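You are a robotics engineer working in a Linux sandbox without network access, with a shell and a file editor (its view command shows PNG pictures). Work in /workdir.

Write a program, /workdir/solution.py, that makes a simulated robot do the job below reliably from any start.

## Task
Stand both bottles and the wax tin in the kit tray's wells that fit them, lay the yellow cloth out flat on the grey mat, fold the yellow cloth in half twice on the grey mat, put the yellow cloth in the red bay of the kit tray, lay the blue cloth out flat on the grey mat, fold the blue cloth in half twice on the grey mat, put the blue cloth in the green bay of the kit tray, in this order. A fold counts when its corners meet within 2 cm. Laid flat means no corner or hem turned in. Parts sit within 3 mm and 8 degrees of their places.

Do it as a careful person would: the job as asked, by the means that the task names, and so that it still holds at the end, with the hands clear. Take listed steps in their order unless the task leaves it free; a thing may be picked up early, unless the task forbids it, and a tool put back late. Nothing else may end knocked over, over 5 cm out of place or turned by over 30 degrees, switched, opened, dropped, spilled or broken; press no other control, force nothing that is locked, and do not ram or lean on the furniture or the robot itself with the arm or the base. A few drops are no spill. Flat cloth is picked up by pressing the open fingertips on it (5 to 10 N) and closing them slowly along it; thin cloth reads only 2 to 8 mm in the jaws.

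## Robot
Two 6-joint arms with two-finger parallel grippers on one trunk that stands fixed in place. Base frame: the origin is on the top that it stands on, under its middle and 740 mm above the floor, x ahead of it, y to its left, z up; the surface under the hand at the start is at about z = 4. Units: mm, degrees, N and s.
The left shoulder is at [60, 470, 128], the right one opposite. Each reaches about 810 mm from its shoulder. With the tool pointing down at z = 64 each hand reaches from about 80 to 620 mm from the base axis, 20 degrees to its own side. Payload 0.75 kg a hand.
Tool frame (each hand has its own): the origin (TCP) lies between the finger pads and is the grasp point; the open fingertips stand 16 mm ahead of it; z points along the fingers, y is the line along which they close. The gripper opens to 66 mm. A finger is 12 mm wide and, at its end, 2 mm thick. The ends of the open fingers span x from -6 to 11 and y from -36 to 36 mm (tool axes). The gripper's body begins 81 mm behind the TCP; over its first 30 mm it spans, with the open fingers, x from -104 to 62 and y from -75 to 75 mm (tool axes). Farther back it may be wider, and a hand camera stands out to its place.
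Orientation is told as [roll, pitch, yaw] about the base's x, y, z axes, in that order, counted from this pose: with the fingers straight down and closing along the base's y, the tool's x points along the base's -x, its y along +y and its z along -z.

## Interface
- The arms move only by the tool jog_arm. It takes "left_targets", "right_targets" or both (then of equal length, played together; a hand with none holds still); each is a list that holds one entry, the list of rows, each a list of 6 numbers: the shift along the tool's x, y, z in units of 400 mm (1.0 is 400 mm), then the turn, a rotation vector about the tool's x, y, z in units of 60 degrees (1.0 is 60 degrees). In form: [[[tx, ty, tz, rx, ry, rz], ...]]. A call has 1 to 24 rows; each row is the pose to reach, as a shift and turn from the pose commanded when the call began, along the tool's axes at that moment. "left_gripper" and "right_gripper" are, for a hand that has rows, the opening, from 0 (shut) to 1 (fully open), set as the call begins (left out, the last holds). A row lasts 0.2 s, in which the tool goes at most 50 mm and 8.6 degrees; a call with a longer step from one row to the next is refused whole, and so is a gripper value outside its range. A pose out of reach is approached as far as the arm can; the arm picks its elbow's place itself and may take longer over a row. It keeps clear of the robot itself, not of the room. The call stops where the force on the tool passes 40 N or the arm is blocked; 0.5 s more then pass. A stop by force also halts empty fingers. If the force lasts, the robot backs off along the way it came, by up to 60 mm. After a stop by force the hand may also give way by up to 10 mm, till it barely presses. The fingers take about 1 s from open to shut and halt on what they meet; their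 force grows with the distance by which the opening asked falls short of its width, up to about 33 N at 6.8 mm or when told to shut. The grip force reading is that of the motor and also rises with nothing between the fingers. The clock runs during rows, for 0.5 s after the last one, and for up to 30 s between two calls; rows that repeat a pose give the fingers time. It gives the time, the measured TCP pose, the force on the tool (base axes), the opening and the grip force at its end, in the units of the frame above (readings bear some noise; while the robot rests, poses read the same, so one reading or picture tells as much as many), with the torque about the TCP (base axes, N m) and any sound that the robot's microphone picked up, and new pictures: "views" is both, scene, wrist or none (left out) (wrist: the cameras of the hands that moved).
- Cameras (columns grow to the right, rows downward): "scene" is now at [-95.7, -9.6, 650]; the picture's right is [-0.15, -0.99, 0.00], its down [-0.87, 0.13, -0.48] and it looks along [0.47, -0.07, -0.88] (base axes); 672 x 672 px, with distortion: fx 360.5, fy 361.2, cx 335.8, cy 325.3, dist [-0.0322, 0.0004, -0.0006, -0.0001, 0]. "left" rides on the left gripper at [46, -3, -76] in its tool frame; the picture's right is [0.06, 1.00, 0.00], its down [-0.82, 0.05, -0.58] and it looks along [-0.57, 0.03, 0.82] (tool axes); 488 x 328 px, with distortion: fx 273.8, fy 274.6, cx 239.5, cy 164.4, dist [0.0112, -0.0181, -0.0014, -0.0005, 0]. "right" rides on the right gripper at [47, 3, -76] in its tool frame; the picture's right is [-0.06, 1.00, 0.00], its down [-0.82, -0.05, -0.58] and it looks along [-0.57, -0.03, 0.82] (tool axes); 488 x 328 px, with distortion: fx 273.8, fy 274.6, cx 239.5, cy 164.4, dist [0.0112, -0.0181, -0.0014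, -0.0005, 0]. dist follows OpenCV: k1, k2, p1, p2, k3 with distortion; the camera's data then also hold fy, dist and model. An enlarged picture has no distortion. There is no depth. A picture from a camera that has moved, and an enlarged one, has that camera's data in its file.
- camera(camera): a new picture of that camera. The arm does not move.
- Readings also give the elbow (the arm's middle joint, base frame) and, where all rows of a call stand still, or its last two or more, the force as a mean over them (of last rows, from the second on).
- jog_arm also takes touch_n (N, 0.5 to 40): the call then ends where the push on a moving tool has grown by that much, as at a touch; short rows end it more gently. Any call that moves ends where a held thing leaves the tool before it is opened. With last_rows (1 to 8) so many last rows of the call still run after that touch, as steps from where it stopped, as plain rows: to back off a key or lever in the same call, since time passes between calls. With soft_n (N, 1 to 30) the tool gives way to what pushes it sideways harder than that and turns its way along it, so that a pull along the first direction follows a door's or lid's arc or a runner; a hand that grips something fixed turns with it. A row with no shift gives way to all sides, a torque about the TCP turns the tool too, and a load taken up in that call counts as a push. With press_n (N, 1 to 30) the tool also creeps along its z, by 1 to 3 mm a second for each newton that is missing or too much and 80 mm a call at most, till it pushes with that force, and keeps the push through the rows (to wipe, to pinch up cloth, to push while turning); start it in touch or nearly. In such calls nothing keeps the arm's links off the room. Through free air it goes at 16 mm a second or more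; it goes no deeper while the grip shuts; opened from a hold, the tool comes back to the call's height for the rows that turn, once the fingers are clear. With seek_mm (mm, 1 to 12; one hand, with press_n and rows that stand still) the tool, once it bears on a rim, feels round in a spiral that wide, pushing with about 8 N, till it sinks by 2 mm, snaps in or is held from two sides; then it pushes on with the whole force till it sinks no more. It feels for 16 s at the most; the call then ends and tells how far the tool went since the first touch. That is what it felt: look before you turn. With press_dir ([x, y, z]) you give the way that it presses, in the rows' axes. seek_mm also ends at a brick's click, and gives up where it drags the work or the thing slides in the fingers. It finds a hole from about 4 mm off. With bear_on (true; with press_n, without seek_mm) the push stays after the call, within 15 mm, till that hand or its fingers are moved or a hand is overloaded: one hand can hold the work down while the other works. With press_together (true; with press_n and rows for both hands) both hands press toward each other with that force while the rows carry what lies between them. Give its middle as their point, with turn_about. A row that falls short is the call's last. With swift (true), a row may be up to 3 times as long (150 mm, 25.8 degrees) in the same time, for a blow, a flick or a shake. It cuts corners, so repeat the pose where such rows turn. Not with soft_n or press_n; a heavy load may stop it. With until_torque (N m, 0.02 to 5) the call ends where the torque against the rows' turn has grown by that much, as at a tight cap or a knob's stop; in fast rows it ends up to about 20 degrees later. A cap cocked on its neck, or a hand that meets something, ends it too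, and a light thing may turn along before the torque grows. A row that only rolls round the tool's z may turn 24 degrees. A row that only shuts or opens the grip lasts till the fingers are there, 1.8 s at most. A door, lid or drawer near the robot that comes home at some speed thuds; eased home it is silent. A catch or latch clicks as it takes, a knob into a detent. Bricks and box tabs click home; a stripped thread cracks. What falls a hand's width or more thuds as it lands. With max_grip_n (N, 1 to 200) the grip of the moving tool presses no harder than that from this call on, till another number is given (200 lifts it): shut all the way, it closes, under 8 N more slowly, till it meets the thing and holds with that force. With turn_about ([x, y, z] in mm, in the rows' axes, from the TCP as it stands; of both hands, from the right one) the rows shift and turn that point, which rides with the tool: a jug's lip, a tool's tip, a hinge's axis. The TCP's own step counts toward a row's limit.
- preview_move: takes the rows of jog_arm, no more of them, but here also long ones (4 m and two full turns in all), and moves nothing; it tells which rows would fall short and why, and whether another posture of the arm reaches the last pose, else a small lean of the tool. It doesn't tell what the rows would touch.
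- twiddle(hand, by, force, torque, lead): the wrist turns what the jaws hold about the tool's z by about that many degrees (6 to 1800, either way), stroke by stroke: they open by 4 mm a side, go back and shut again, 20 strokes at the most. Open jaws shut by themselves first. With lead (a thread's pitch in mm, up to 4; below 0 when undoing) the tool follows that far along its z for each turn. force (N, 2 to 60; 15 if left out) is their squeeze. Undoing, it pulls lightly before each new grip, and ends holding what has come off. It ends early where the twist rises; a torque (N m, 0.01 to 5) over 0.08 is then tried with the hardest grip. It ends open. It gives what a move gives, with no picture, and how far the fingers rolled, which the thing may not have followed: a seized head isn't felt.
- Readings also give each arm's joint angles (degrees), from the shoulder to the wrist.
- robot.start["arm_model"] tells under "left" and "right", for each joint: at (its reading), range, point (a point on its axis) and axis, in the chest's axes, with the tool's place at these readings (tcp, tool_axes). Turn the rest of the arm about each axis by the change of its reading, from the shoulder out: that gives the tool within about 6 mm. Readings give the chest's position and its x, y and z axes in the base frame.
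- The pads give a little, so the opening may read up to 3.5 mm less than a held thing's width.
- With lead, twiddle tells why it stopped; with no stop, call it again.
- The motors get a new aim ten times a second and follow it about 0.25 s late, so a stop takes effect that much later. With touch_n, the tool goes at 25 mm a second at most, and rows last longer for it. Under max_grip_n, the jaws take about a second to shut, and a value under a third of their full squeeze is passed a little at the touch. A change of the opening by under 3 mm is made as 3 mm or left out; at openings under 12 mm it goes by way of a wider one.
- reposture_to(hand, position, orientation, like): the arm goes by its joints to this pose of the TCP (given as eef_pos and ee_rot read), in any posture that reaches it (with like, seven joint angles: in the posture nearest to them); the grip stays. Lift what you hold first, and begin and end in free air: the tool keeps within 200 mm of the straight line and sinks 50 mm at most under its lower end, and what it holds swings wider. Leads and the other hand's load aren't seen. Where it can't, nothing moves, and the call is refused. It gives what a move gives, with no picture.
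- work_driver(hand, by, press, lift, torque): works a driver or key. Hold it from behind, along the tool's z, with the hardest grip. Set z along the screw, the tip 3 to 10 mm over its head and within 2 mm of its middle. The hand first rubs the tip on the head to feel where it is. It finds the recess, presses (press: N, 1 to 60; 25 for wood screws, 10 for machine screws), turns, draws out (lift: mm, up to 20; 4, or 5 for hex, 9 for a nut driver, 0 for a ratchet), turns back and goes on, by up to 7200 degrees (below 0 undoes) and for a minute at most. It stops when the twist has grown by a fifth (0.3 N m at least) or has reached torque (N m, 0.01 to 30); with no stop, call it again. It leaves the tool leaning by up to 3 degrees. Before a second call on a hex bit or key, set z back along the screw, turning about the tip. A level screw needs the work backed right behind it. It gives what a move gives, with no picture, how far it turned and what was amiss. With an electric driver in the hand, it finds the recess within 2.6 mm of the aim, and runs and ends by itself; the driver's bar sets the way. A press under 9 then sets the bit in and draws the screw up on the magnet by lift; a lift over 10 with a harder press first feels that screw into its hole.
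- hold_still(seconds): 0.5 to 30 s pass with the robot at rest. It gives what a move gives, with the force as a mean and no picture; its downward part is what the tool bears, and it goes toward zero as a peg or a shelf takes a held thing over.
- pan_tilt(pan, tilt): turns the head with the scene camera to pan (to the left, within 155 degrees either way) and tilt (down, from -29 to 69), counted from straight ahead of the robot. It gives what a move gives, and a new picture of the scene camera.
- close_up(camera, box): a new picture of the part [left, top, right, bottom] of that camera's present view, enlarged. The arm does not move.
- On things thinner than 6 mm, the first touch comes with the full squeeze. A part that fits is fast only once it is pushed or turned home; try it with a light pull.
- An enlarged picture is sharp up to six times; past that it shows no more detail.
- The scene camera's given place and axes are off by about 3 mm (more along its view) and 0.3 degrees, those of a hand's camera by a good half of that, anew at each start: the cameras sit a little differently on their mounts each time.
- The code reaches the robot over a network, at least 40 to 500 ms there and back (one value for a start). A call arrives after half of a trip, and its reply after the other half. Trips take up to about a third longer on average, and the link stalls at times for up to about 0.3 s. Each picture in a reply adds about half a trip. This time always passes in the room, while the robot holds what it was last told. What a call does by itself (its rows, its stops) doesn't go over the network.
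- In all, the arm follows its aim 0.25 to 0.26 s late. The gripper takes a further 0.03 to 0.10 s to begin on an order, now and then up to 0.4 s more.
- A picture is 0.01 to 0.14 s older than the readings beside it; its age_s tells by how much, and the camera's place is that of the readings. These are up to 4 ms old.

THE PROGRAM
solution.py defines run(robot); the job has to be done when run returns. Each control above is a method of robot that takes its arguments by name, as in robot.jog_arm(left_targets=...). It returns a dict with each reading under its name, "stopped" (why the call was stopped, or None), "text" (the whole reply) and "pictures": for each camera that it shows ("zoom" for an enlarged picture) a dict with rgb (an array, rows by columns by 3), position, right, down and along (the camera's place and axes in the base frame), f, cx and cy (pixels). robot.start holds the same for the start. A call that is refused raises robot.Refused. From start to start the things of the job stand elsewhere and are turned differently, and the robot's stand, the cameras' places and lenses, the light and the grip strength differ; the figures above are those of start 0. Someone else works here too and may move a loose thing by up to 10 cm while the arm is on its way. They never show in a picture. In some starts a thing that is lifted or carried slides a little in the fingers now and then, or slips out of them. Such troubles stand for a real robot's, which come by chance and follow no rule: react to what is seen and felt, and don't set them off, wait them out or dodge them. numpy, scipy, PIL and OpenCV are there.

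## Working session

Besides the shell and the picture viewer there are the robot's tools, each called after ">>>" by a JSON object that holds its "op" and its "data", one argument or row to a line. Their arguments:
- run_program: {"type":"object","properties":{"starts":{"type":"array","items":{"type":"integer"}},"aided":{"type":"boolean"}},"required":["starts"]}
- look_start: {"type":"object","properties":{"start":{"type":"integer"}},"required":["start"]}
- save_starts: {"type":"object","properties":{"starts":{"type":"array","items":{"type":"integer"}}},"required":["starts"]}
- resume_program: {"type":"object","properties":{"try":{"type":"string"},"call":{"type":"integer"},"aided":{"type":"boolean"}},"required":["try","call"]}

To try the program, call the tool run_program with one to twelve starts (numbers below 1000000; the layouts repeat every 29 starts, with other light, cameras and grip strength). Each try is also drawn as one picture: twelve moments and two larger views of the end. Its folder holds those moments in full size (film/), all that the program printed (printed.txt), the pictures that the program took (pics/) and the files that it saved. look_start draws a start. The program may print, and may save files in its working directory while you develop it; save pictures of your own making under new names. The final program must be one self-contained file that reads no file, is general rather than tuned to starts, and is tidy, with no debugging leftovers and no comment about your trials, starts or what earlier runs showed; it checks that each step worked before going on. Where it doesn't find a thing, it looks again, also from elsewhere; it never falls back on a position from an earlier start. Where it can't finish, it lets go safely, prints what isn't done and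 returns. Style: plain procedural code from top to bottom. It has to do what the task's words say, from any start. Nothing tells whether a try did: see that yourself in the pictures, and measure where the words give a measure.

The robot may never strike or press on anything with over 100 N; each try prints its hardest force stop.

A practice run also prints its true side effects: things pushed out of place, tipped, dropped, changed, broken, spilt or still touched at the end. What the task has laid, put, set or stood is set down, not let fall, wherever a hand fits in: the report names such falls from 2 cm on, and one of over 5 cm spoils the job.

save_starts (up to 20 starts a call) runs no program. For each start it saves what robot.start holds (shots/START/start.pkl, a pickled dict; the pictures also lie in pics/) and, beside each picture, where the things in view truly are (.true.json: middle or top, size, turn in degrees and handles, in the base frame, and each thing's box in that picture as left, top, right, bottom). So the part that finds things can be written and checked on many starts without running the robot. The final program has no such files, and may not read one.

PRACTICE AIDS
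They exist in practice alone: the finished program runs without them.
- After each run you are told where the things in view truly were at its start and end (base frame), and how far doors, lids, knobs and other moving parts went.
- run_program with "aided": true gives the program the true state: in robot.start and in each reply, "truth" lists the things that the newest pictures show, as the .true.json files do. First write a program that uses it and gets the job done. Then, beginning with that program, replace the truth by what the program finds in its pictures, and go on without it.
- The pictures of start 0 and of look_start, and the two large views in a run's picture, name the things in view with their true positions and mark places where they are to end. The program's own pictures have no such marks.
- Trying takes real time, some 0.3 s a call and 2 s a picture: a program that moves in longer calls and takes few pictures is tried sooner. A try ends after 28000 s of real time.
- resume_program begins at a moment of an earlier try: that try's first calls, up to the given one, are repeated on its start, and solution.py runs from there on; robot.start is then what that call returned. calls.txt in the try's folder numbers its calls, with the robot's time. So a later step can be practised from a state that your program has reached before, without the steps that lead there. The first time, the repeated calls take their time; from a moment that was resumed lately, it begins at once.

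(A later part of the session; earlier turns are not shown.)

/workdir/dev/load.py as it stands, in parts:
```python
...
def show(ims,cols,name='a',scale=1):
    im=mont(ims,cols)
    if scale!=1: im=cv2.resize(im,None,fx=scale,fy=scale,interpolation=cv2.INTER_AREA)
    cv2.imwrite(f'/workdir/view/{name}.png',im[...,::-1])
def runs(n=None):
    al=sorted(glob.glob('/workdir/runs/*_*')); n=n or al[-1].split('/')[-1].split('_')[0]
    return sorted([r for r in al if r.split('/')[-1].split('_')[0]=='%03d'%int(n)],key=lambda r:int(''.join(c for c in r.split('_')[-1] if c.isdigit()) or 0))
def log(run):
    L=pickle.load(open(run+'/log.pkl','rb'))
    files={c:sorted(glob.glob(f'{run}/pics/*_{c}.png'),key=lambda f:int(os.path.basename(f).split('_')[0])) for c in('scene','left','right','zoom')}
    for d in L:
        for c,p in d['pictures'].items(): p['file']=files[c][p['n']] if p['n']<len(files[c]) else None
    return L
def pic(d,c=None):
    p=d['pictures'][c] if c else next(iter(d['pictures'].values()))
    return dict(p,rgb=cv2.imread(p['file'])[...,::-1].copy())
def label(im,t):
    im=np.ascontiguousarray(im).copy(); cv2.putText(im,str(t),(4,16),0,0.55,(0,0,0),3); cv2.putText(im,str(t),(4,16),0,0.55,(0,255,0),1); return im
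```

>>> {"op": "run_program", "data": {
  "starts": [1,5,24,17,13,18,28,4,8,26,14,10],
  "aided": true
}}

```text
start 1: the program ran to its end; ended at 165 s after 93 calls; force stops 0; side effects: none; picture: runs/017_start1/film.png
truly, at the start (base frame, mm): white polish bottle middle [180.0, -535.0, 55.0], turned 179.0 degrees; lemon oil bottle middle [386.0, -569.0, 43.0], turned -100.0 degrees; wax tin middle [266.0, -517.0, 17.0], turned 173.0 degrees; yellow cloth middle [287.0, 342.0, 17.0], its own corners [[278.0, 355.0, 1.0], [223.0, 269.0, 18.0], [318.0, 224.0, 1.0], [360.0, 449.0, 5.0]], 41% lying open; grey mat top [395.0, -10.0, 4.0], turned -90.0 degrees; red bay of the kit tray top [317.0, -297.0, 5.0], turned -90.0 degrees; blue cloth middle [554.0, 245.0, 14.0], its own corners [[470.0, 299.0, 1.0], [526.0, 255.0, 1.0], [649.0, 195.0, 1.0], [645.0, 319.0, 1.0]], 30% lying open; green bay of the kit tray top [494.0, -297.0, 5.0], turned -90.0 degrees; kit tray middle [405.0, -330.0, 12.0], turned -90.0 degrees
truly, at the end (base frame, mm): white polish bottle middle [496.0, -418.0, 65.0], turned -145.0 degrees; lemon oil bottle middle [406.0, -414.0, 48.0], turned -73.0 degrees; wax tin middle [299.0, -413.0, 32.0], turned -161.0 degrees; yellow cloth middle [287.0, 342.0, 17.0], its own corners [[278.0, 355.0, 1.0], [223.0, 269.0, 18.0], [318.0, 224.0, 1.0], [360.0, 449.0, 5.0]], 41% lying open; grey mat top [395.0, -10.0, 4.0], turned -90.0 degrees; red bay of the kit tray top [318.0, -291.0, 5.0], turned -90.0 degrees; blue cloth middle [554.0, 245.0, 14.0], its own corners [[470.0, 299.0, 1.0], [526.0, 255.0, 1.0], [649.0, 195.0, 1.0], [645.0, 319.0, 1.0]], 30% lying open; green bay of the kit tray top [495.0, -291.0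, 5.0], turned -90.0 degrees; kit tray middle [406.0, -324.0, 12.0], turned -90.0 degrees

start 5: the program ran to its end; ended at 124 s after 90 calls; force stops 0; side effects: none; picture: runs/017_start5/film.png
truly, at the start (base frame, mm): white polish bottle middle [129.0, -585.0, 55.0], turned -157.0 degrees; lemon oil bottle middle [321.0, -529.0, 43.0], turned -172.0 degrees; wax tin middle [471.0, -537.0, 17.0], turned 169.0 degrees; yellow cloth middle [137.0, 248.0, 16.0], its own corners [[136.0, 261.0, 1.0], [64.0, 190.0, 21.0], [114.0, 141.0, 6.0], [254.0, 308.0, 2.0]], 40% lying open; grey mat top [295.0, -10.0, 4.0], turned -90.0 degrees; red bay of the kit tray top [216.0, -297.0, 5.0], turned -90.0 degrees; blue cloth middle [465.0, 251.0, 14.0], its own corners [[390.0, 305.0, 1.0], [450.0, 246.0, 1.0], [547.0, 201.0, 1.0], [549.0, 335.0, 1.0]], 31% lying open; green bay of the kit tray top [393.0, -297.0, 5.0], turned -90.0 degrees
truly, at the end (base frame, mm): white polish bottle middle [415.0, -419.0, 60.0], turned -92.0 degrees; lemon oil bottle middle [306.0, -420.0, 48.0], turned -153.0 degrees; wax tin middle [195.0, -419.0, 22.0], turned -162.0 degrees; yellow cloth middle [137.0, 248.0, 16.0], its own corners [[136.0, 261.0, 1.0], [64.0, 190.0, 21.0], [114.0, 141.0, 6.0], [254.0, 308.0, 2.0]], 40% lying open; grey mat top [295.0, -10.0, 4.0], turned -90.0 degrees; red bay of the kit tray top [217.0, -296.0, 5.0], turned -90.0 degrees; blue cloth middle [465.0, 251.0, 14.0], its own corners [[390.0, 305.0, 1.0], [450.0, 246.0, 1.0], [547.0, 201.0, 1.0], [549.0, 335.0, 1.0]], 31% lying open; green bay of the kit tray top [394.0, -296.0, 5.0], turned -90.0 degrees; kit tray middle [305.0, -329.0, 12.0], turned -90.0 degrees

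start 24: the program ran to its end; ended at 127 s after 90 calls; force stops 0; side effects: none; picture: runs/017_start24/film.png
truly, at the start (base frame, mm): white polish bottle middle [291.0, -633.0, 55.0], turned 37.0 degrees; lemon oil bottle middle [462.0, -565.0, 43.0], turned 6.0 degrees; wax tin middle [80.0, -635.0, 17.0], turned -8.0 degrees; yellow cloth middle [211.0, 219.0, 15.0], its own corners [[205.0, 226.0, 1.0], [129.0, 142.0, 1.0], [218.0, 112.0, 1.0], [308.0, 313.0, 5.0]], 43% lying open; grey mat top [345.0, -60.0, 4.0], turned -90.0 degrees; red bay of the kit tray top [266.0, -347.0, 5.0], turned -90.0 degrees; blue cloth middle [441.0, 253.0, 15.0], its own corners [[354.0, 286.0, 1.0], [434.0, 237.0, 1.0], [548.0, 212.0, 1.0], [452.0, 366.0, 1.0]], 32% lying open; green bay of the kit tray top [443.0, -347.0, 5.0], turned -90.0 degrees
truly, at the end (base frame, mm): white polish bottle middle [468.0, -469.0, 60.0], turned 72.0 degrees; lemon oil bottle middle [358.0, -470.0, 48.0], turned 20.0 degrees; wax tin middle [247.0, -469.0, 22.0], turned 74.0 degrees; yellow cloth middle [211.0, 219.0, 15.0], its own corners [[205.0, 226.0, 1.0], [129.0, 142.0, 1.0], [218.0, 112.0, 1.0], [308.0, 313.0, 5.0]], 43% lying open; grey mat top [345.0, -60.0, 4.0], turned -90.0 degrees; red bay of the kit tray top [269.0, -347.0, 5.0], turned -90.0 degrees; blue cloth middle [441.0, 253.0, 15.0], its own corners [[354.0, 286.0, 1.0], [434.0, 237.0, 1.0], [548.0, 212.0, 1.0], [452.0, 366.0, 1.0]], 32% lying open; green bay of the kit tray top [446.0, -346.0, 5.0], turned -90.0 degrees; kit tray middle [357.0, -380.0, 12.0], turned -90.0 degrees

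start 17: the program ran to its end; ended at 150 s after 90 calls; force stops 0; side effects: none; picture: runs/017_start17/film.png
truly, at the start (base frame, mm): white polish bottle middle [212.0, -498.0, 55.0], turned 177.0 degrees; lemon oil bottle middle [401.0, -567.0, 43.0], turned 147.0 degrees; wax tin middle [512.0, -588.0, 17.0], turned -54.0 degrees; yellow cloth middle [265.0, 265.0, 17.0], its own corners [[260.0, 268.0, 6.0], [202.0, 200.0, 8.0], [380.0, 186.0, 1.0], [310.0, 384.0, 3.0]], 44% lying open; grey mat top [395.0, -10.0, 4.0], turned -90.0 degrees; red bay of the kit tray top [317.0, -297.0, 5.0], turned -90.0 degrees; blue cloth middle [559.0, 259.0, 14.0], its own corners [[470.0, 262.0, 1.0], [539.0, 251.0, 1.0], [660.0, 229.0, 1.0], [599.0, 368.0, 1.0]], 31% lying open; green bay of the kit tray top [494.0, -297.0, 5.0], turned -90.0 degrees; kit tray middle [405.0, -330.0, 12.0], turned -90.0 degrees
truly, at the end (base frame, mm): white polish bottle middle [516.0, -421.0, 60.0], turned -165.0 degrees; lemon oil bottle middle [407.0, -423.0, 48.0], turned 173.0 degrees; wax tin middle [296.0, -425.0, 22.0], turned -25.0 degrees; yellow cloth middle [265.0, 265.0, 17.0], its own corners [[260.0, 268.0, 6.0], [202.0, 200.0, 8.0], [380.0, 186.0, 1.0], [310.0, 384.0, 3.0]], 44% lying open; grey mat top [395.0, -10.0, 4.0], turned -90.0 degrees; red bay of the kit tray top [316.0, -302.0, 5.0], turned -89.0 degrees; blue cloth middle [559.0, 259.0, 14.0], its own corners [[470.0, 262.0, 1.0], [539.0, 251.0, 1.0], [660.0, 229.0, 1.0], [599.0, 368.0, 1.0]], 31% lying open; green bay of the kit tray top [493.0, -299.0, 5.0], turned -89.0 degrees; kit tray middle [405.0, -334.0, 12.0], turned -89.0 degrees

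start 13: the program ran to its end; ended at 118 s after 90 calls; force stops 0; side effects: none; picture: runs/017_start13/film.png
truly, at the start (base frame, mm): white polish bottle middle [220.0, -589.0, 55.0], turned -39.0 degrees; lemon oil bottle middle [290.0, -532.0, 43.0], turned -8.0 degrees; wax tin middle [329.0, -600.0, 17.0], turned 152.0 degrees; yellow cloth middle [273.0, 299.0, 15.0], its own corners [[258.0, 315.0, 1.0], [217.0, 215.0, 1.0], [292.0, 184.0, 11.0], [368.0, 399.0, 5.0]], 44% lying open; grey mat top [395.0, -10.0, 4.0], turned -90.0 degrees; red bay of the kit tray top [316.0, -297.0, 5.0], turned -90.0 degrees; blue cloth middle [520.0, 306.0, 16.0], its own corners [[442.0, 343.0, 2.0], [501.0, 289.0, 1.0], [606.0, 250.0, 1.0], [504.0, 292.0, 40.0]], 23% lying open; green bay of the kit tray top [493.0, -297.0, 5.0], turned -90.0 degrees; kit tray middle [405.0, -330.0, 12.0], turned -90.0 degrees
truly, at the end (base frame, mm): white polish bottle middle [516.0, -421.0, 60.0], turned 4.0 degrees; lemon oil bottle middle [405.0, -421.0, 48.0], turned 65.0 degrees; wax tin middle [296.0, -420.0, 22.0], turned -170.0 degrees; yellow cloth middle [273.0, 299.0, 15.0], its own corners [[258.0, 315.0, 1.0], [217.0, 215.0, 1.0], [292.0, 184.0, 11.0], [368.0, 399.0, 5.0]], 44% lying open; grey mat top [395.0, -10.0, 4.0], turned -90.0 degrees; red bay of the kit tray top [317.0, -297.0, 5.0], turned -90.0 degrees; blue cloth middle [520.0, 306.0, 16.0], its own corners [[442.0, 343.0, 2.0], [501.0, 289.0, 1.0], [606.0, 250.0, 1.0], [504.0, 292.0, 40.0]], 23% lying open; green bay of the kit tray top [494.0, -297.0, 5.0], turned -90.0 degrees; kit tray middle [405.0, -331.0, 12.0], turned -90.0 degrees

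start 18: the program ran to its end; ended at 149 s after 90 calls; force stops 0; side effects: none; picture: runs/017_start18/film.png
truly, at the start (base frame, mm): white polish bottle middle [183.0, -629.0, 55.0], turned -166.0 degrees; lemon oil bottle middle [346.0, -612.0, 43.0], turned -6.0 degrees; wax tin middle [273.0, -608.0, 17.0], turned -137.0 degrees; yellow cloth middle [240.0, 190.0, 17.0], its own corners [[232.0, 207.0, 1.0], [185.0, 121.0, 1.0], [230.0, 79.0, 5.0], [340.0, 218.0, 2.0]], 37% lying open; grey mat top [345.0, -60.0, 4.0], turned -90.0 degrees; red bay of the kit tray top [266.0, -347.0, 5.0], turned -90.0 degrees; blue cloth middle [519.0, 258.0, 16.0], its own corners [[426.0, 276.0, 1.0], [498.0, 256.0, 1.0], [610.0, 209.0, 1.0], [585.0, 344.0, 1.0]], 28% lying open; green bay of the kit tray top [443.0, -347.0, 5.0], turned -90.0 degrees; kit tray middle [355.0, -380.0, 12.0], turned -90.0 degrees
truly, at the end (base frame, mm): white polish bottle middle [466.0, -469.0, 60.0], turned -117.0 degrees; lemon oil bottle middle [355.0, -469.0, 48.0], turned 21.0 degrees; wax tin middle [245.0, -469.0, 22.0], turned -104.0 degrees; yellow cloth middle [240.0, 190.0, 17.0], its own corners [[232.0, 207.0, 1.0], [185.0, 121.0, 1.0], [230.0, 79.0, 5.0], [340.0, 218.0, 2.0]], 37% lying open; grey mat top [345.0, -60.0, 4.0], turned -90.0 degrees; red bay of the kit tray top [267.0, -346.0, 5.0], turned -90.0 degrees; blue cloth middle [519.0, 258.0, 16.0], its own corners [[426.0, 276.0, 1.0], [498.0, 256.0, 1.0], [610.0, 209.0, 1.0], [585.0, 344.0, 1.0]], 28% lying open; green bay of the kit tray top [444.0, -346.0, 5.0], turned -90.0 degrees; kit tray middle [355.0, -380.0, 12.0], turned -90.0 degrees

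start 28: the program ran to its end; ended at 151 s after 92 calls; force stops 0; side effects: none; picture: runs/017_start28/film.png
truly, at the start (base frame, mm): white polish bottle middle [399.0, -593.0, 55.0], turned -121.0 degrees; lemon oil bottle middle [642.0, -429.0, 43.0], turned -95.0 degrees; wax tin middle [546.0, -571.0, 17.0], turned -24.0 degrees; yellow cloth middle [313.0, 317.0, 15.0], its own corners [[288.0, 341.0, 1.0], [257.0, 246.0, 23.0], [313.0, 242.0, 3.0], [404.0, 380.0, 1.0]], 40% lying open; grey mat top [395.0, -10.0, 4.0], turned -90.0 degrees; red bay of the kit tray top [316.0, -297.0, 5.0], turned -90.0 degrees; blue cloth middle [543.0, 263.0, 15.0], its own corners [[450.0, 244.0, 1.0], [525.0, 243.0, 1.0], [660.0, 285.0, 1.0], [550.0, 374.0, 1.0]], 32% lying open; green bay of the kit tray top [493.0, -297.0, 5.0], turned -90.0 degrees
truly, at the end (base frame, mm): white polish bottle middle [365.0, -402.0, 64.0], turned -107.0 degrees; lemon oil bottle middle [412.0, -408.0, 66.0], turned -89.0 degrees; wax tin middle [300.0, -412.0, 40.0], turned 1.0 degrees; yellow cloth middle [313.0, 317.0, 15.0], its own corners [[288.0, 341.0, 1.0], [257.0, 246.0, 23.0], [313.0, 242.0, 3.0], [404.0, 380.0, 1.0]], 40% lying open; grey mat top [395.0, -10.0, 4.0], turned -90.0 degrees; red bay of the kit tray top [190.0, -265.0, 5.0], turned -97.0 degrees; blue cloth middle [543.0, 263.0, 15.0], its own corners [[450.0, 244.0, 1.0], [525.0, 243.0, 1.0], [660.0, 285.0, 1.0], [550.0, 374.0, 1.0]], 32% lying open; green bay of the kit tray top [365.0, -288.0, 5.0], turned -97.0 degrees; kit tray middle [273.0, -310.0, 12.0], turned -97.0 degrees

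start 4: the program ran to its end; ended at 122 s after 90 calls; force stops 0; side effects: none; picture: runs/017_start4/film.png
truly, at the start (base frame, mm): white polish bottle middle [380.0, -519.0, 55.0], turned 83.0 degrees; lemon oil bottle middle [202.0, -551.0, 43.0], turned 93.0 degrees; wax tin middle [645.0, -528.0, 17.0], turned -30.0 degrees; yellow cloth middle [286.0, 326.0, 14.0], its own corners [[270.0, 340.0, 1.0], [186.0, 272.0, 2.0], [279.0, 204.0, 1.0], [377.0, 380.0, 1.0]], 43% lying open; grey mat top [395.0, -10.0, 4.0], turned -90.0 degrees; red bay of the kit tray top [316.0, -297.0, 5.0], turned -90.0 degrees; blue cloth middle [549.0, 260.0, 17.0], its own corners [[480.0, 307.0, 1.0], [532.0, 247.0, 1.0], [611.0, 166.0, 1.0], [550.0, 234.0, 42.0]], 25% lying open; green bay of the kit tray top [493.0, -297.0, 5.0], turned -90.0 degrees; kit tray middle [405.0, -330.0, 12.0], turned -90.0 degrees
truly, at the end (base frame, mm): white polish bottle middle [515.0, -419.0, 60.0], turned 97.0 degrees; lemon oil bottle middle [404.0, -419.0, 48.0], turned 135.0 degrees; wax tin middle [293.0, -418.0, 22.0], turned -13.0 degrees; yellow cloth middle [286.0, 326.0, 14.0], its own corners [[270.0, 340.0, 1.0], [186.0, 272.0, 2.0], [279.0, 204.0, 1.0], [377.0, 380.0, 1.0]], 43% lying open; grey mat top [395.0, -10.0, 4.0], turned -90.0 degrees; red bay of the kit tray top [316.0, -295.0, 5.0], turned -90.0 degrees; blue cloth middle [549.0, 260.0, 17.0], its own corners [[480.0, 307.0, 1.0], [532.0, 247.0, 1.0], [611.0, 166.0, 1.0], [550.0, 234.0, 42.0]], 25% lying open; green bay of the kit tray top [493.0, -296.0, 5.0], turned -90.0 degrees; kit tray middle [404.0, -329.0, 12.0], turned -90.0 degrees

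start 8: the program ran to its end; ended at 128 s after 89 calls; force stops 0; side effects: none; picture: runs/017_start8/film.png
truly, at the start (base frame, mm): white polish bottle middle [208.0, -515.0, 55.0], turned -150.0 degrees; lemon oil bottle middle [462.0, -502.0, 43.0], turned -141.0 degrees; wax tin middle [396.0, -630.0, 17.0], turned 77.0 degrees; yellow cloth middle [284.0, 319.0, 15.0], its own corners [[275.0, 334.0, 1.0], [227.0, 229.0, 1.0], [318.0, 206.0, 1.0], [369.0, 426.0, 5.0]], 43% lying open; grey mat top [395.0, -10.0, 4.0], turned -90.0 degrees; red bay of the kit tray top [316.0, -297.0, 5.0], turned -90.0 degrees; blue cloth middle [571.0, 243.0, 14.0], its own corners [[478.0, 259.0, 1.0], [556.0, 231.0, 1.0], [678.0, 226.0, 1.0], [621.0, 344.0, 1.0]], 31% lying open; green bay of the kit tray top [493.0, -297.0, 5.0], turned -90.0 degrees; kit tray middle [405.0, -330.0, 12.0], turned -90.0 degrees
truly, at the end (base frame, mm): white polish bottle middle [515.0, -420.0, 60.0], turned -127.0 degrees; lemon oil bottle middle [407.0, -420.0, 48.0], turned -127.0 degrees; wax tin middle [463.0, -670.0, 17.0], turned 70.0 degrees; yellow cloth middle [284.0, 319.0, 15.0], its own corners [[275.0, 334.0, 1.0], [227.0, 229.0, 1.0], [318.0, 206.0, 1.0], [369.0, 426.0, 5.0]], 43% lying open; grey mat top [395.0, -10.0, 4.0], turned -90.0 degrees; red bay of the kit tray top [317.0, -296.0, 5.0], turned -90.0 degrees; blue cloth middle [571.0, 243.0, 14.0], its own corners [[478.0, 259.0, 1.0], [556.0, 231.0, 1.0], [678.0, 226.0, 1.0], [621.0, 344.0, 1.0]], 31% lying open; green bay of the kit tray top [494.0, -296.0, 5.0], turned -90.0 degrees; kit tray middle [406.0, -330.0, 12.0], turned -90.0 degrees

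start 26: the program ran to its end; ended at 145 s after 90 calls; force stops 0; side effects: none; picture: runs/017_start26/film.png
truly, at the start (base frame, mm): white polish bottle middle [251.0, -604.0, 55.0], turned -172.0 degrees; lemon oil bottle middle [423.0, -511.0, 43.0], turned 176.0 degrees; wax tin middle [237.0, -514.0, 17.0], turned -80.0 degrees; yellow cloth middle [246.0, 266.0, 15.0], its own corners [[222.0, 265.0, 1.0], [205.0, 177.0, 1.0], [290.0, 170.0, 26.0], [304.0, 363.0, 1.0]], 41% lying open; grey mat top [395.0, -10.0, 4.0], turned -90.0 degrees; red bay of the kit tray top [316.0, -297.0, 5.0], turned -90.0 degrees; blue cloth middle [545.0, 269.0, 15.0], its own corners [[463.0, 317.0, 1.0], [522.0, 273.0, 1.0], [653.0, 218.0, 1.0], [618.0, 349.0, 1.0]], 31% lying open; green bay of the kit tray top [493.0, -297.0, 5.0], turned -90.0 degrees; kit tray middle [405.0, -330.0, 12.0], turned -90.0 degrees
truly, at the end (base frame, mm): white polish bottle middle [517.0, -419.0, 60.0], turned -130.0 degrees; lemon oil bottle middle [407.0, -420.0, 48.0], turned 175.0 degrees; wax tin middle [295.0, -419.0, 22.0], turned -53.0 degrees; yellow cloth middle [246.0, 266.0, 15.0], its own corners [[222.0, 265.0, 1.0], [205.0, 177.0, 1.0], [290.0, 170.0, 26.0], [304.0, 363.0, 1.0]], 41% lying open; grey mat top [395.0, -10.0, 4.0], turned -90.0 degrees; red bay of the kit tray top [318.0, -296.0, 5.0], turned -90.0 degrees; blue cloth middle [545.0, 269.0, 15.0], its own corners [[463.0, 317.0, 1.0], [522.0, 273.0, 1.0], [653.0, 218.0, 1.0], [618.0, 349.0, 1.0]], 31% lying open; green bay of the kit tray top [495.0, -296.0, 5.0], turned -90.0 degrees; kit tray middle [406.0, -330.0, 12.0], turned -90.0 degrees

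start 14: the program ran to its end; ended at 161 s after 92 calls; force stops 1, the hardest at 40 N; side effects: none; picture: runs/017_start14/film.png
truly, at the start (base frame, mm): white polish bottle middle [304.0, -510.0, 55.0], turned -163.0 degrees; lemon oil bottle middle [645.0, -479.0, 43.0], turned -46.0 degrees; wax tin middle [391.0, -517.0, 17.0], turned 105.0 degrees; yellow cloth middle [293.0, 279.0, 17.0], its own corners [[267.0, 314.0, 3.0], [214.0, 245.0, 11.0], [300.0, 170.0, 29.0], [387.0, 344.0, 6.0]], 34% lying open; grey mat top [395.0, -10.0, 4.0], turned -90.0 degrees; red bay of the kit tray top [316.0, -297.0, 5.0], turned -90.0 degrees; blue cloth middle [546.0, 258.0, 14.0], its own corners [[462.0, 303.0, 1.0], [519.0, 263.0, 1.0], [629.0, 185.0, 2.0], [550.0, 251.0, 18.0]], 30% lying open; green bay of the kit tray top [493.0, -297.0, 5.0], turned -90.0 degrees
truly, at the end (base frame, mm): white polish bottle middle [402.0, -399.0, 60.0], turned -155.0 degrees; lemon oil bottle middle [424.0, -431.0, 66.0], turned -38.0 degrees; wax tin middle [289.0, -417.0, 40.0], turned 127.0 degrees; yellow cloth middle [293.0, 279.0, 17.0], its own corners [[267.0, 314.0, 3.0], [214.0, 245.0, 11.0], [300.0, 170.0, 29.0], [387.0, 344.0, 6.0]], 34% lying open; grey mat top [395.0, -10.0, 4.0], turned -90.0 degrees; red bay of the kit tray top [207.0, -269.0, 5.0], turned -92.0 degrees; blue cloth middle [546.0, 258.0, 14.0], its own corners [[462.0, 303.0, 1.0], [519.0, 263.0, 1.0], [629.0, 185.0, 2.0], [550.0, 251.0, 18.0]], 30% lying open; green bay of the kit tray top [384.0, -275.0, 5.0], turned -92.0 degrees; kit tray middle [295.0, -305.0, 12.0], turned -92.0 degrees

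start 10: the program ran to its end; ended at 132 s after 91 calls; force stops 0; side effects: none; picture: runs/017_start10/film.png
truly, at the start (base frame, mm): white polish bottle middle [352.0, -521.0, 55.0], turned 57.0 degrees; lemon oil bottle middle [366.0, -592.0, 43.0], turned 113.0 degrees; wax tin middle [572.0, -540.0, 17.0], turned -10.0 degrees; yellow cloth middle [265.0, 297.0, 19.0], its own corners [[269.0, 308.0, 1.0], [197.0, 236.0, 1.0], [241.0, 198.0, 1.0], [374.0, 306.0, 3.0]], 33% lying open; grey mat top [395.0, -10.0, 4.0], turned -90.0 degrees; red bay of the kit tray top [316.0, -297.0, 5.0], turned -90.0 degrees; blue cloth middle [519.0, 340.0, 16.0], its own corners [[428.0, 351.0, 1.0], [500.0, 332.0, 1.0], [613.0, 303.0, 1.0], [548.0, 346.0, 26.0]], 25% lying open; green bay of the kit tray top [493.0, -297.0, 5.0], turned -90.0 degrees; kit tray middle [405.0, -330.0, 12.0], turned -90.0 degrees
truly, at the end (base frame, mm): white polish bottle middle [520.0, -418.0, 60.0], turned 73.0 degrees; lemon oil bottle middle [410.0, -419.0, 48.0], turned 142.0 degrees; wax tin middle [301.0, -420.0, 22.0], turned 9.0 degrees; yellow cloth middle [265.0, 297.0, 19.0], its own corners [[269.0, 308.0, 1.0], [197.0, 236.0, 1.0], [241.0, 198.0, 1.0], [374.0, 306.0, 3.0]], 33% lying open; grey mat top [395.0, -10.0, 4.0], turned -90.0 degrees; red bay of the kit tray top [321.0, -296.0, 5.0], turned -90.0 degrees; blue cloth middle [519.0, 340.0, 16.0], its own corners [[428.0, 351.0, 1.0], [500.0, 332.0, 1.0], [613.0, 303.0, 1.0], [548.0, 346.0, 26.0]], 25% lying open; green bay of the kit tray top [498.0, -295.0, 5.0], turned -90.0 degrees; kit tray middle [409.0, -329.0, 12.0], turned -90.0 degrees
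```

```bash
cd /workdir; for s in 1 28 14 8; do echo "== $s"; grep -E "ITEM|WHY [^N]|SEEK|STOP|NOLOOK|DEPTH" runs/017_start$s/log.txt | grep -vE "ITEM (hover|free|pressed)" | sed 's/^ *//; s/\. / /g; s/\.\]/]/g; s/  */ /g; s/\[ /[/g; s/\.0//g; s/ITEM //' | cut -c1-150 | head -22; done
```

```text
== 1
seen white [183.4 -528.7 55 ] tilt 0 z [0, 110] hand [124.9 -643.1 246.4 -70.8 -8.7 29.9] gap 66 tray [405, -330, 12] -90
down white [183.4 -528.7 55 ] tilt 0 z [0, 110] hand [183.1 -529.3 61.5 -25.4 0.1 -0.2] gap 66 tray [405, -330, 12] -90
shut white [182.4 -528.7 55 ] tilt 0 z [0, 110] hand [182.9 -529.2 60.6 -25.2 -0.1 -0.1] gap 36.7 tray [405, -330, 12] -90
lift white [180.4 -527.7 94 ] tilt 0 z [39, 149] hand [180.6 -527.9 99.8 -25.3 -0.6 0.2] gap 36.7 tray [405, -330, 12] -90
over white [524.4 -412.7 86 ] tilt 2 z [31, 142] hand [523.7 -411.1 92.5 7.4 0.9 0.1] gap 36.7 tray [405, -330, 12] -90
in white [522.4 -412.7 78 ] tilt 2 z [22, 133] hand [521.7 -411.3 83.7 7.4 1.1 0.1] gap 36.7 tray [405, -330, 12] -90
SEEK er_gap: 36.7
seek white [524.4 -408.7 75 ] tilt 9 z [17, 134] hand [523.9 -407.8 80.9 6.9 0.7 -0.1] gap 36.7 tray [413, -326, 12] -89
DEPTH [5 4.2 -2.8 -0.5 0.7 -0.1] [-12.3, -4.1, 7.4]
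seen lemon [389.4 -562.7 43 ] tilt 0 z [0, 85] hand [523 -398.7 149 7.2 -1.7 -0.2] gap 51.7 tray [414, -326, 12] -89
down lemon [389.4 -562.7 43 ] tilt 0 z [0, 85] hand [389.4 -563.1 49.2 -15.5 0.1 0.1] gap 65.6 tray [414, -326, 12] -89
shut lemon [388.4 -563.7 43 ] tilt 0 z [0, 85] hand [388.9 -562.7 48.1 -15.9 -0 0.1] gap 27.5 tray [414, -326, 12] -89
lift lemon [383.4 -562.7 76 ] tilt 2 z [33, 119] hand [384.4 -562.1 81.9 -15.8 -1.8 0.5] gap 27.5 tray [414, -326, 12] -89
over lemon [415.4 -411.7 75 ] tilt 1 z [32, 117] hand [414.5 -411.9 80.3 9.5 1.1 0.3] gap 27.5 tray [414, -326, 12] -89
in lemon [414.4 -411.7 65 ] tilt 3 z [22, 108] hand [413.2 -411.9 70.8 9.2 1.4 0.2] gap 27.5 tray [414, -326, 12] -89
#64 stay t=115.2 w=12 right:28 |r n3 [407.5 -405 54.5 8.6 0.1 -0.3] F[1.1, -0.4, 3.7] g27.5/32.8 STOP stopped in row 3 (right hand): it sank and bears
SEEK 17.9]
seek lemon [409.4 -404.7 49 ] tilt 11 z [4, 94] hand [407.5 -405 54.5 8.6 0.1 -0.3] gap 27.5 tray [401, -323, 12] -91
DEPTH [-0.5 8 -16.6 -0.6 0.6 -0.2] [-0.3, 0.1, 7.6]
seen wax t [269.4 -510.7 17 ] tilt 0 z [0, 34] hand [406.7 -405.7 158.9 8.4 -0.9 -0.6] gap 43.5 tray [403, -323, 12] -91
down wax t [269.4 -510.7 17 ] tilt 0 z [0, 34] hand [268.8 -510.7 35.7 -11.1 0 -0 ] gap 66 tray [403, -323, 12] -91
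shut wax t [269.4 -510.7 17 ] tilt 0 z [0, 34] hand [268.6 -510.7 35.2 -11.1 -0.1 -0 ] gap 48.3 tray [403, -323, 12] -91
== 28
seen white [407.1 -593.7 55 ] tilt 0 z [0, 110] hand [124.2 -641.7 247.5 -70.9 -8.7 29.9] gap 66 tray [405, -330, 12] -90
down white [407.1 -593.7 55 ] tilt 0 z [0, 110] hand [406.6 -593.8 61.4 -19.6 -0.3 -0.1] gap 66 tray [405, -330, 12] -90
shut white [407.1 -594.7 55 ] tilt 0 z [0, 110] hand [406.6 -593.7 61.1 -19.6 -0.3 -0.1] gap 36.5 tray [405, -330, 12] -90
lift white [403.1 -592.7 89 ] tilt 2 z [33, 144] hand [403.1 -592.2 95 -19.7 -1.8 0.4] gap 36.5 tray [405, -330, 12] -90
over white [526.1 -419.7 85 ] tilt 1 z [29, 140] hand [525.1 -419.3 90.9 6.3 0.3 0.1] gap 36.5 tray [405, -330, 12] -90
in white [524.1 -420.7 70 ] tilt 1 z [15, 125] hand [523.4 -419.7 76 6.3 0.1 -0 ] gap 36.5 tray [405, -330, 12] -90
DEPTH [0.8 -0 -18 0 0.5 0.1] [3.2, -0.8, 11]
seen lemon [650.1 -429.7 43 ] tilt 0 z [0, 85] hand [523 -418.2 151.4 6.3 -1.6 -0.2] gap 51.5 tray [405, -330, 12] -90
down lemon [650.1 -429.7 43 ] tilt 0 z [0, 85] hand [648.9 -430.7 40.4 3.8 -1 -0.1] gap 65.5 tray [405, -330, 12] -90
shut lemon [650.1 -429.7 43 ] tilt 0 z [1, 86] hand [648.5 -429.6 41.1 3.7 -1 0.3] gap 27.5 tray [405, -330, 12] -90
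lift lemon [648.1 -429.7 93 ] tilt 1 z [50, 136] hand [646.7 -429.6 90.9 3.8 -0.2 0.2] gap 27.5 tray [405, -330, 12] -90
over lemon [414.1 -417.7 72 ] tilt 1 z [29, 115] hand [412 -417 69.5 8.5 0.1 0.5] gap 27.5 tray [278, -310, 12] -97
in lemon [416.1 -416.7 65 ] tilt 0 z [23, 108] hand [414 -416.2 63.1 8.6 0.4 0.4] gap 27.5 tray [276, -310, 12] -97
SEEK ger_gap: 27.5
seek lemon [420.1 -408.7 66 ] tilt 0 z [23, 108] hand [418.3 -408.3 63 9.3 -0.1 0.2] gap 27.5 tray [273, -310, 12] -97
DEPTH [5.3 11.1 -1.1 1.2 -0.2 0.2] [-6.8, 2, 9.3]
seen wax t [554.1 -571.7 17 ] tilt 0 z [0, 34] hand [417.9 -415.3 155.5 8.4 -2.4 -0.3] gap 43.5 tray [273, -310, 12] -97
down wax t [554.1 -571.7 17 ] tilt 0 z [0, 34] hand [554.5 -571.2 35.8 -11.5 -0.2 0.1] gap 66 tray [273, -310, 12] -97
shut wax t [553.1 -571.7 17 ] tilt 0 z [0, 34] hand [553.8 -570.9 34.2 -11.5 -0.4 0.1] gap 48.2 tray [273, -310, 12] -97
lift wax t [549.1 -570.7 44 ] tilt 2 z [26, 62] hand [549.7 -570.2 61.5 -11.5 -2.4 0.5] gap 48.2 tray [273, -310, 12] -97
over wax t [303.1 -418.7 45 ] tilt 1 z [28, 62] hand [303.2 -418.3 61.6 11.5 0.2 0.2] gap 48.2 tray [273, -310, 12] -97
in wax t [304.1 -418.7 40 ] tilt 0 z [23, 57] hand [304.6 -418.5 55.6 11.3 0.7 0.4] gap 48.2 tray [273, -310, 12] -97
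== 14
seen white [303.9 -512.9 55 ] tilt 0 z [0, 110] hand [123.5 -642.7 247 -71 -8.9 29.7] gap 66 tray [405, -330, 12] -90
down white [303.9 -512.9 55 ] tilt 0 z [0, 110] hand [305.3 -512.8 61.7 -9.9 -0.2 -0.1] gap 66 tray [405, -330, 12] -90
shut white [303.9 -511.9 55 ] tilt 0 z [0, 110] hand [304.4 -511.7 60 -10 -0.3 0.1] gap 36.7 tray [405, -330, 12] -90
lift white [299.9 -512.9 93 ] tilt 1 z [38, 149] hand [299.9 -511.6 98.8 -9.8 -1.5 0.4] gap 36.7 tray [405, -330, 12] -90
over white [515.9 -421.9 84 ] tilt 1 z [29, 140] hand [515.8 -421.7 89.7 5.9 0.5 -0 ] gap 36.7 tray [405, -330, 12] -90
in white [513.9 -422.9 68 ] tilt 0 z [13, 123] hand [514.4 -422.6 73.4 5.7 -0.4 0 ] gap 36.7 tray [405, -330, 12] -90
DEPTH [1.5 -0.3 -17.7 -0.3 0.1 0 ] [6.7, 1.9, 8.9]
seen lemon [644.9 -481.9 43 ] tilt 0 z [0, 85] hand [513.6 -423.4 150.4 6 -2 -0.3] gap 51.9 tray [405, -330, 12] -90
down lemon [644.9 -481.9 43 ] tilt 0 z [0, 85] hand [645.7 -483.4 54 -1.4 0.2 0 ] gap 65.8 tray [405, -330, 12] -90
shut lemon [643.9 -482.9 43 ] tilt 0 z [0, 85] hand [644.4 -482.8 49 -1.1 -0.3 -0.1] gap 27.5 tray [405, -330, 12] -90
lift lemon [637.9 -481.9 71 ] tilt 1 z [28, 114] hand [638 -482.1 77.2 -1.2 -1.2 0 ] gap 27.5 tray [405, -330, 12] -90
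over lemon [410.9 -427.9 85 ] tilt 3 z [41, 128] hand [411.3 -426.7 89.6 7.3 2.5 0.1] gap 27.5 tray [295, -305, 12] -92
#62 move t=100.7 w=3 right:26 |r n7 [413.9 -426.4 87.2 7.1 3.5 0.5] F[-0.6, -1, 0] g27.5/20.8 STOP stopped in row 6 (right hand): the force on the too
in lemon [413.9 -426.9 82 ] tilt 4 z [38, 126] hand [413.9 -426.4 87.2 7.1 3.5 0.5] gap 27.5 tray [295, -305, 12] -92
WHY stopped in row 6 (right hand): the force on the tool passed its limit at 40 N (the readings are from after the stop); the commanded pose is now th
#63 stay t=105.3 w=5 right:27 |r n3 [419.9 -434 70.5 6.6 3.6 0.9] F[2.5, 0.2, 3.3] g27.5/21.1 STOP stopped in row 3 (right hand): it sank and bears ag
SEEK ut the tool's z of: [170, -170]
seek lemon [419.9 -434.9 66 ] tilt 1 z [23, 109] hand [419.9 -434 70.5 6.6 3.6 0.9] gap 27.5 tray [295, -305, 12] -92
DEPTH [17.7 -11.9 -1.3 -1.3 4.4 1 ] [-1, -0.6, 9.2]
seen wax t [390.9 -519.9 17 ] tilt 0 z [0, 34] hand [420.7 -434.3 156.5 6.7 2.6 0.8] gap 42.7 tray [295, -305, 12] -92
down wax t [390.9 -519.9 17 ] tilt 0 z [0, 34] hand [391.2 -519.1 36.9 -8.6 -0.2 0.2] gap 65.6 tray [295, -305, 12] -92
shut wax t [390.9 -519.9 17 ] tilt 0 z [0, 34] hand [390.6 -519 35.5 -8.6 -0.2 0.1] gap 48.3 tray [295, -305, 12] -92
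== 8
seen white [204.6 -512.7 55 ] tilt 0 z [0, 110] hand [122.7 -642.9 245.6 -71 -8.7 29.7] gap 66.1 tray [405, -330, 12] -90
down white [204.6 -512.7 55 ] tilt 0 z [0, 110] hand [206.1 -513.4 61.2 -16.4 0 -0.1] gap 66.1 tray [405, -330, 12] -90
shut white [204.6 -512.7 55 ] tilt 0 z [0, 110] hand [205.7 -513.4 60.1 -16.4 -0.2 -0.1] gap 36.8 tray [405, -330, 12] -90
lift white [200.6 -510.7 94 ] tilt 1 z [39, 150] hand [201.8 -511 99.6 -16.2 -1 0.3] gap 36.8 tray [405, -330, 12] -90
over white [510.6 -415.7 83 ] tilt 0 z [28, 139] hand [512.8 -415.8 89.3 7.1 0.2 0 ] gap 36.8 tray [405, -330, 12] -90
in white [510.6 -417.7 70 ] tilt 0 z [15, 125] hand [512.2 -417.6 75.9 6.8 0.2 -0.1] gap 36.8 tray [405, -330, 12] -90
DEPTH [1 -0.8 -17.6 -0 0.7 -0 ] [4.6, 0.9, 10.9]
seen lemon [458.6 -499.7 43 ] tilt 0 z [0, 85] hand [511.2 -418.7 149.7 6.5 -1.9 -0.4] gap 51.4 tray [405, -330, 12] -90
down lemon [458.6 -499.7 43 ] tilt 0 z [0, 85] hand [458.6 -500.1 50 -4.3 -0.3 0 ] gap 65.5 tray [405, -330, 12] -90
shut lemon [458.6 -499.7 43 ] tilt 0 z [0, 85] hand [458 -500.4 49.1 -4.3 -0.4 0 ] gap 27.3 tray [405, -330, 12] -90
lift lemon [455.6 -499.7 74 ] tilt 2 z [31, 117] hand [455.1 -499.9 80.6 -4.1 -2.1 0.2] gap 27.3 tray [405, -330, 12] -90
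over lemon [404.6 -416.7 77 ] tilt 2 z [34, 120] hand [403.7 -416.7 83.5 8.8 1.2 0.2] gap 27.3 tray [405, -330, 12] -90
in lemon [403.6 -417.7 56 ] tilt 0 z [14, 99] hand [402.3 -417.5 62.4 8.7 -0 -0.1] gap 27.3 tray [406, -330, 12] -90
DEPTH [1.1 -0.9 -18.6 -0.2 0.2 -0.1] [-4.3, -0.6, 12.2]
seen wax t [392.6 -627.7 17 ] tilt 0 z [0, 34] hand [400.7 -418 153.2 8.6 -1.6 -0.4] gap 43.4 tray [406, -330, 12] -90
down wax t [448.6 -669.7 17 ] tilt 0 z [0, 34] hand [430.4 -655 40 -25.5 0.2 -0.2] gap 66.1 tray [406, -330, 12] -90
shut wax t [459.6 -667.7 17 ] tilt 0 z [0, 34] hand [430.7 -654.7 38 -25.6 0.5 -0.2] gap 0 tray [406, -330, 12] -90
lift wax t [459.6 -667.7 17 ] tilt 0 z [0, 34] hand [427.4 -652.6 70.5 -25.6 -1.1 0.5] gap 0 tray [406, -330, 12] -90
over wax t [459.6 -667.7 17 ] tilt 0 z [0, 34] hand [292.8 -416.5 70.1 13 0.8 -0 ] gap 0 tray [406, -330, 12] -90
in wax t [459.6 -667.7 17 ] tilt 0 z [0, 34] hand [291.3 -416.5 53.1 12.8 -0.2 0.1] gap 0 tray [406, -330, 12] -90
DEPTH [-0 -0.1 -19.1 -0.3 0.2 0.3] [0.5, 1.2, 4.8]
```

```bash
cd /workdir; cat > dev/t12.py <<'E'
from tips import *
ims=[]
r=[r for r in runs(17) if r.endswith('t'+sys.argv[1])][0]; L=log(r)
for i,d in enumerate(L):
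    if i>=int(sys.argv[2]):
        for c in d['pictures']:
            im=pic(d,c)['rgb']; im=cv2.resize(im,(im.shape[1]*246//im.shape[0],246),interpolation=cv2.INTER_AREA); im=np.pad(im,((0,0),(0,366-im.shape[1]),(0,0)))
            ims.append(label(im,i))
show(ims[:int(sys.argv[3])],4)
E
python3 dev/t12.py 13 18 20
```

```text
Traceback (most recent call last):
  File "/workdir/dev/t12.py", line 7, in <module>
    im=pic(d,c)['rgb']; im=cv2.resize(im,(im.shape[1]*246//im.shape[0],246),interpolation=cv2.INTER_AREA); im=np.pad(im,((0,0),(0,366-im.shape[1]),(0,0)))
                                                                                                              ~~~~~~^^^^^^^^^^^^^^^^^^^^^^^^^^^^^^^^^^^^^^
ValueError: index can't contain negative values
```

View /workdir/view/a.png

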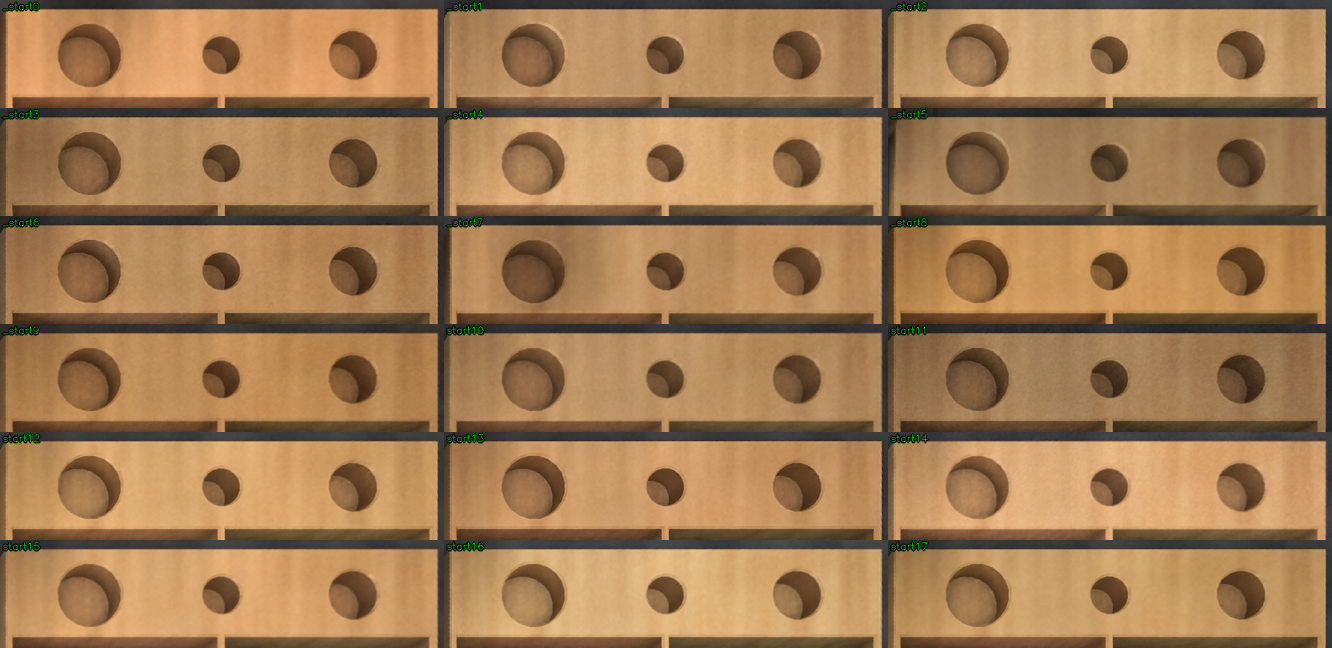

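```bash
cd /workdir; sed -i 's/366-im.shape\[1\]/max(0,367-im.shape[1])/' dev/t12.py; sed -i 's/; im=np.pad(im,((0,0),(0,max(0,367-im.shape\[1\])),(0,0)))/; im=np.pad(im,((0,0),(0,max(0,367-im.shape[1])),(0,0)))[:,:367]/' dev/t12.py; python3 dev/t12.py 13 18 20
```

```text
(no output)
```

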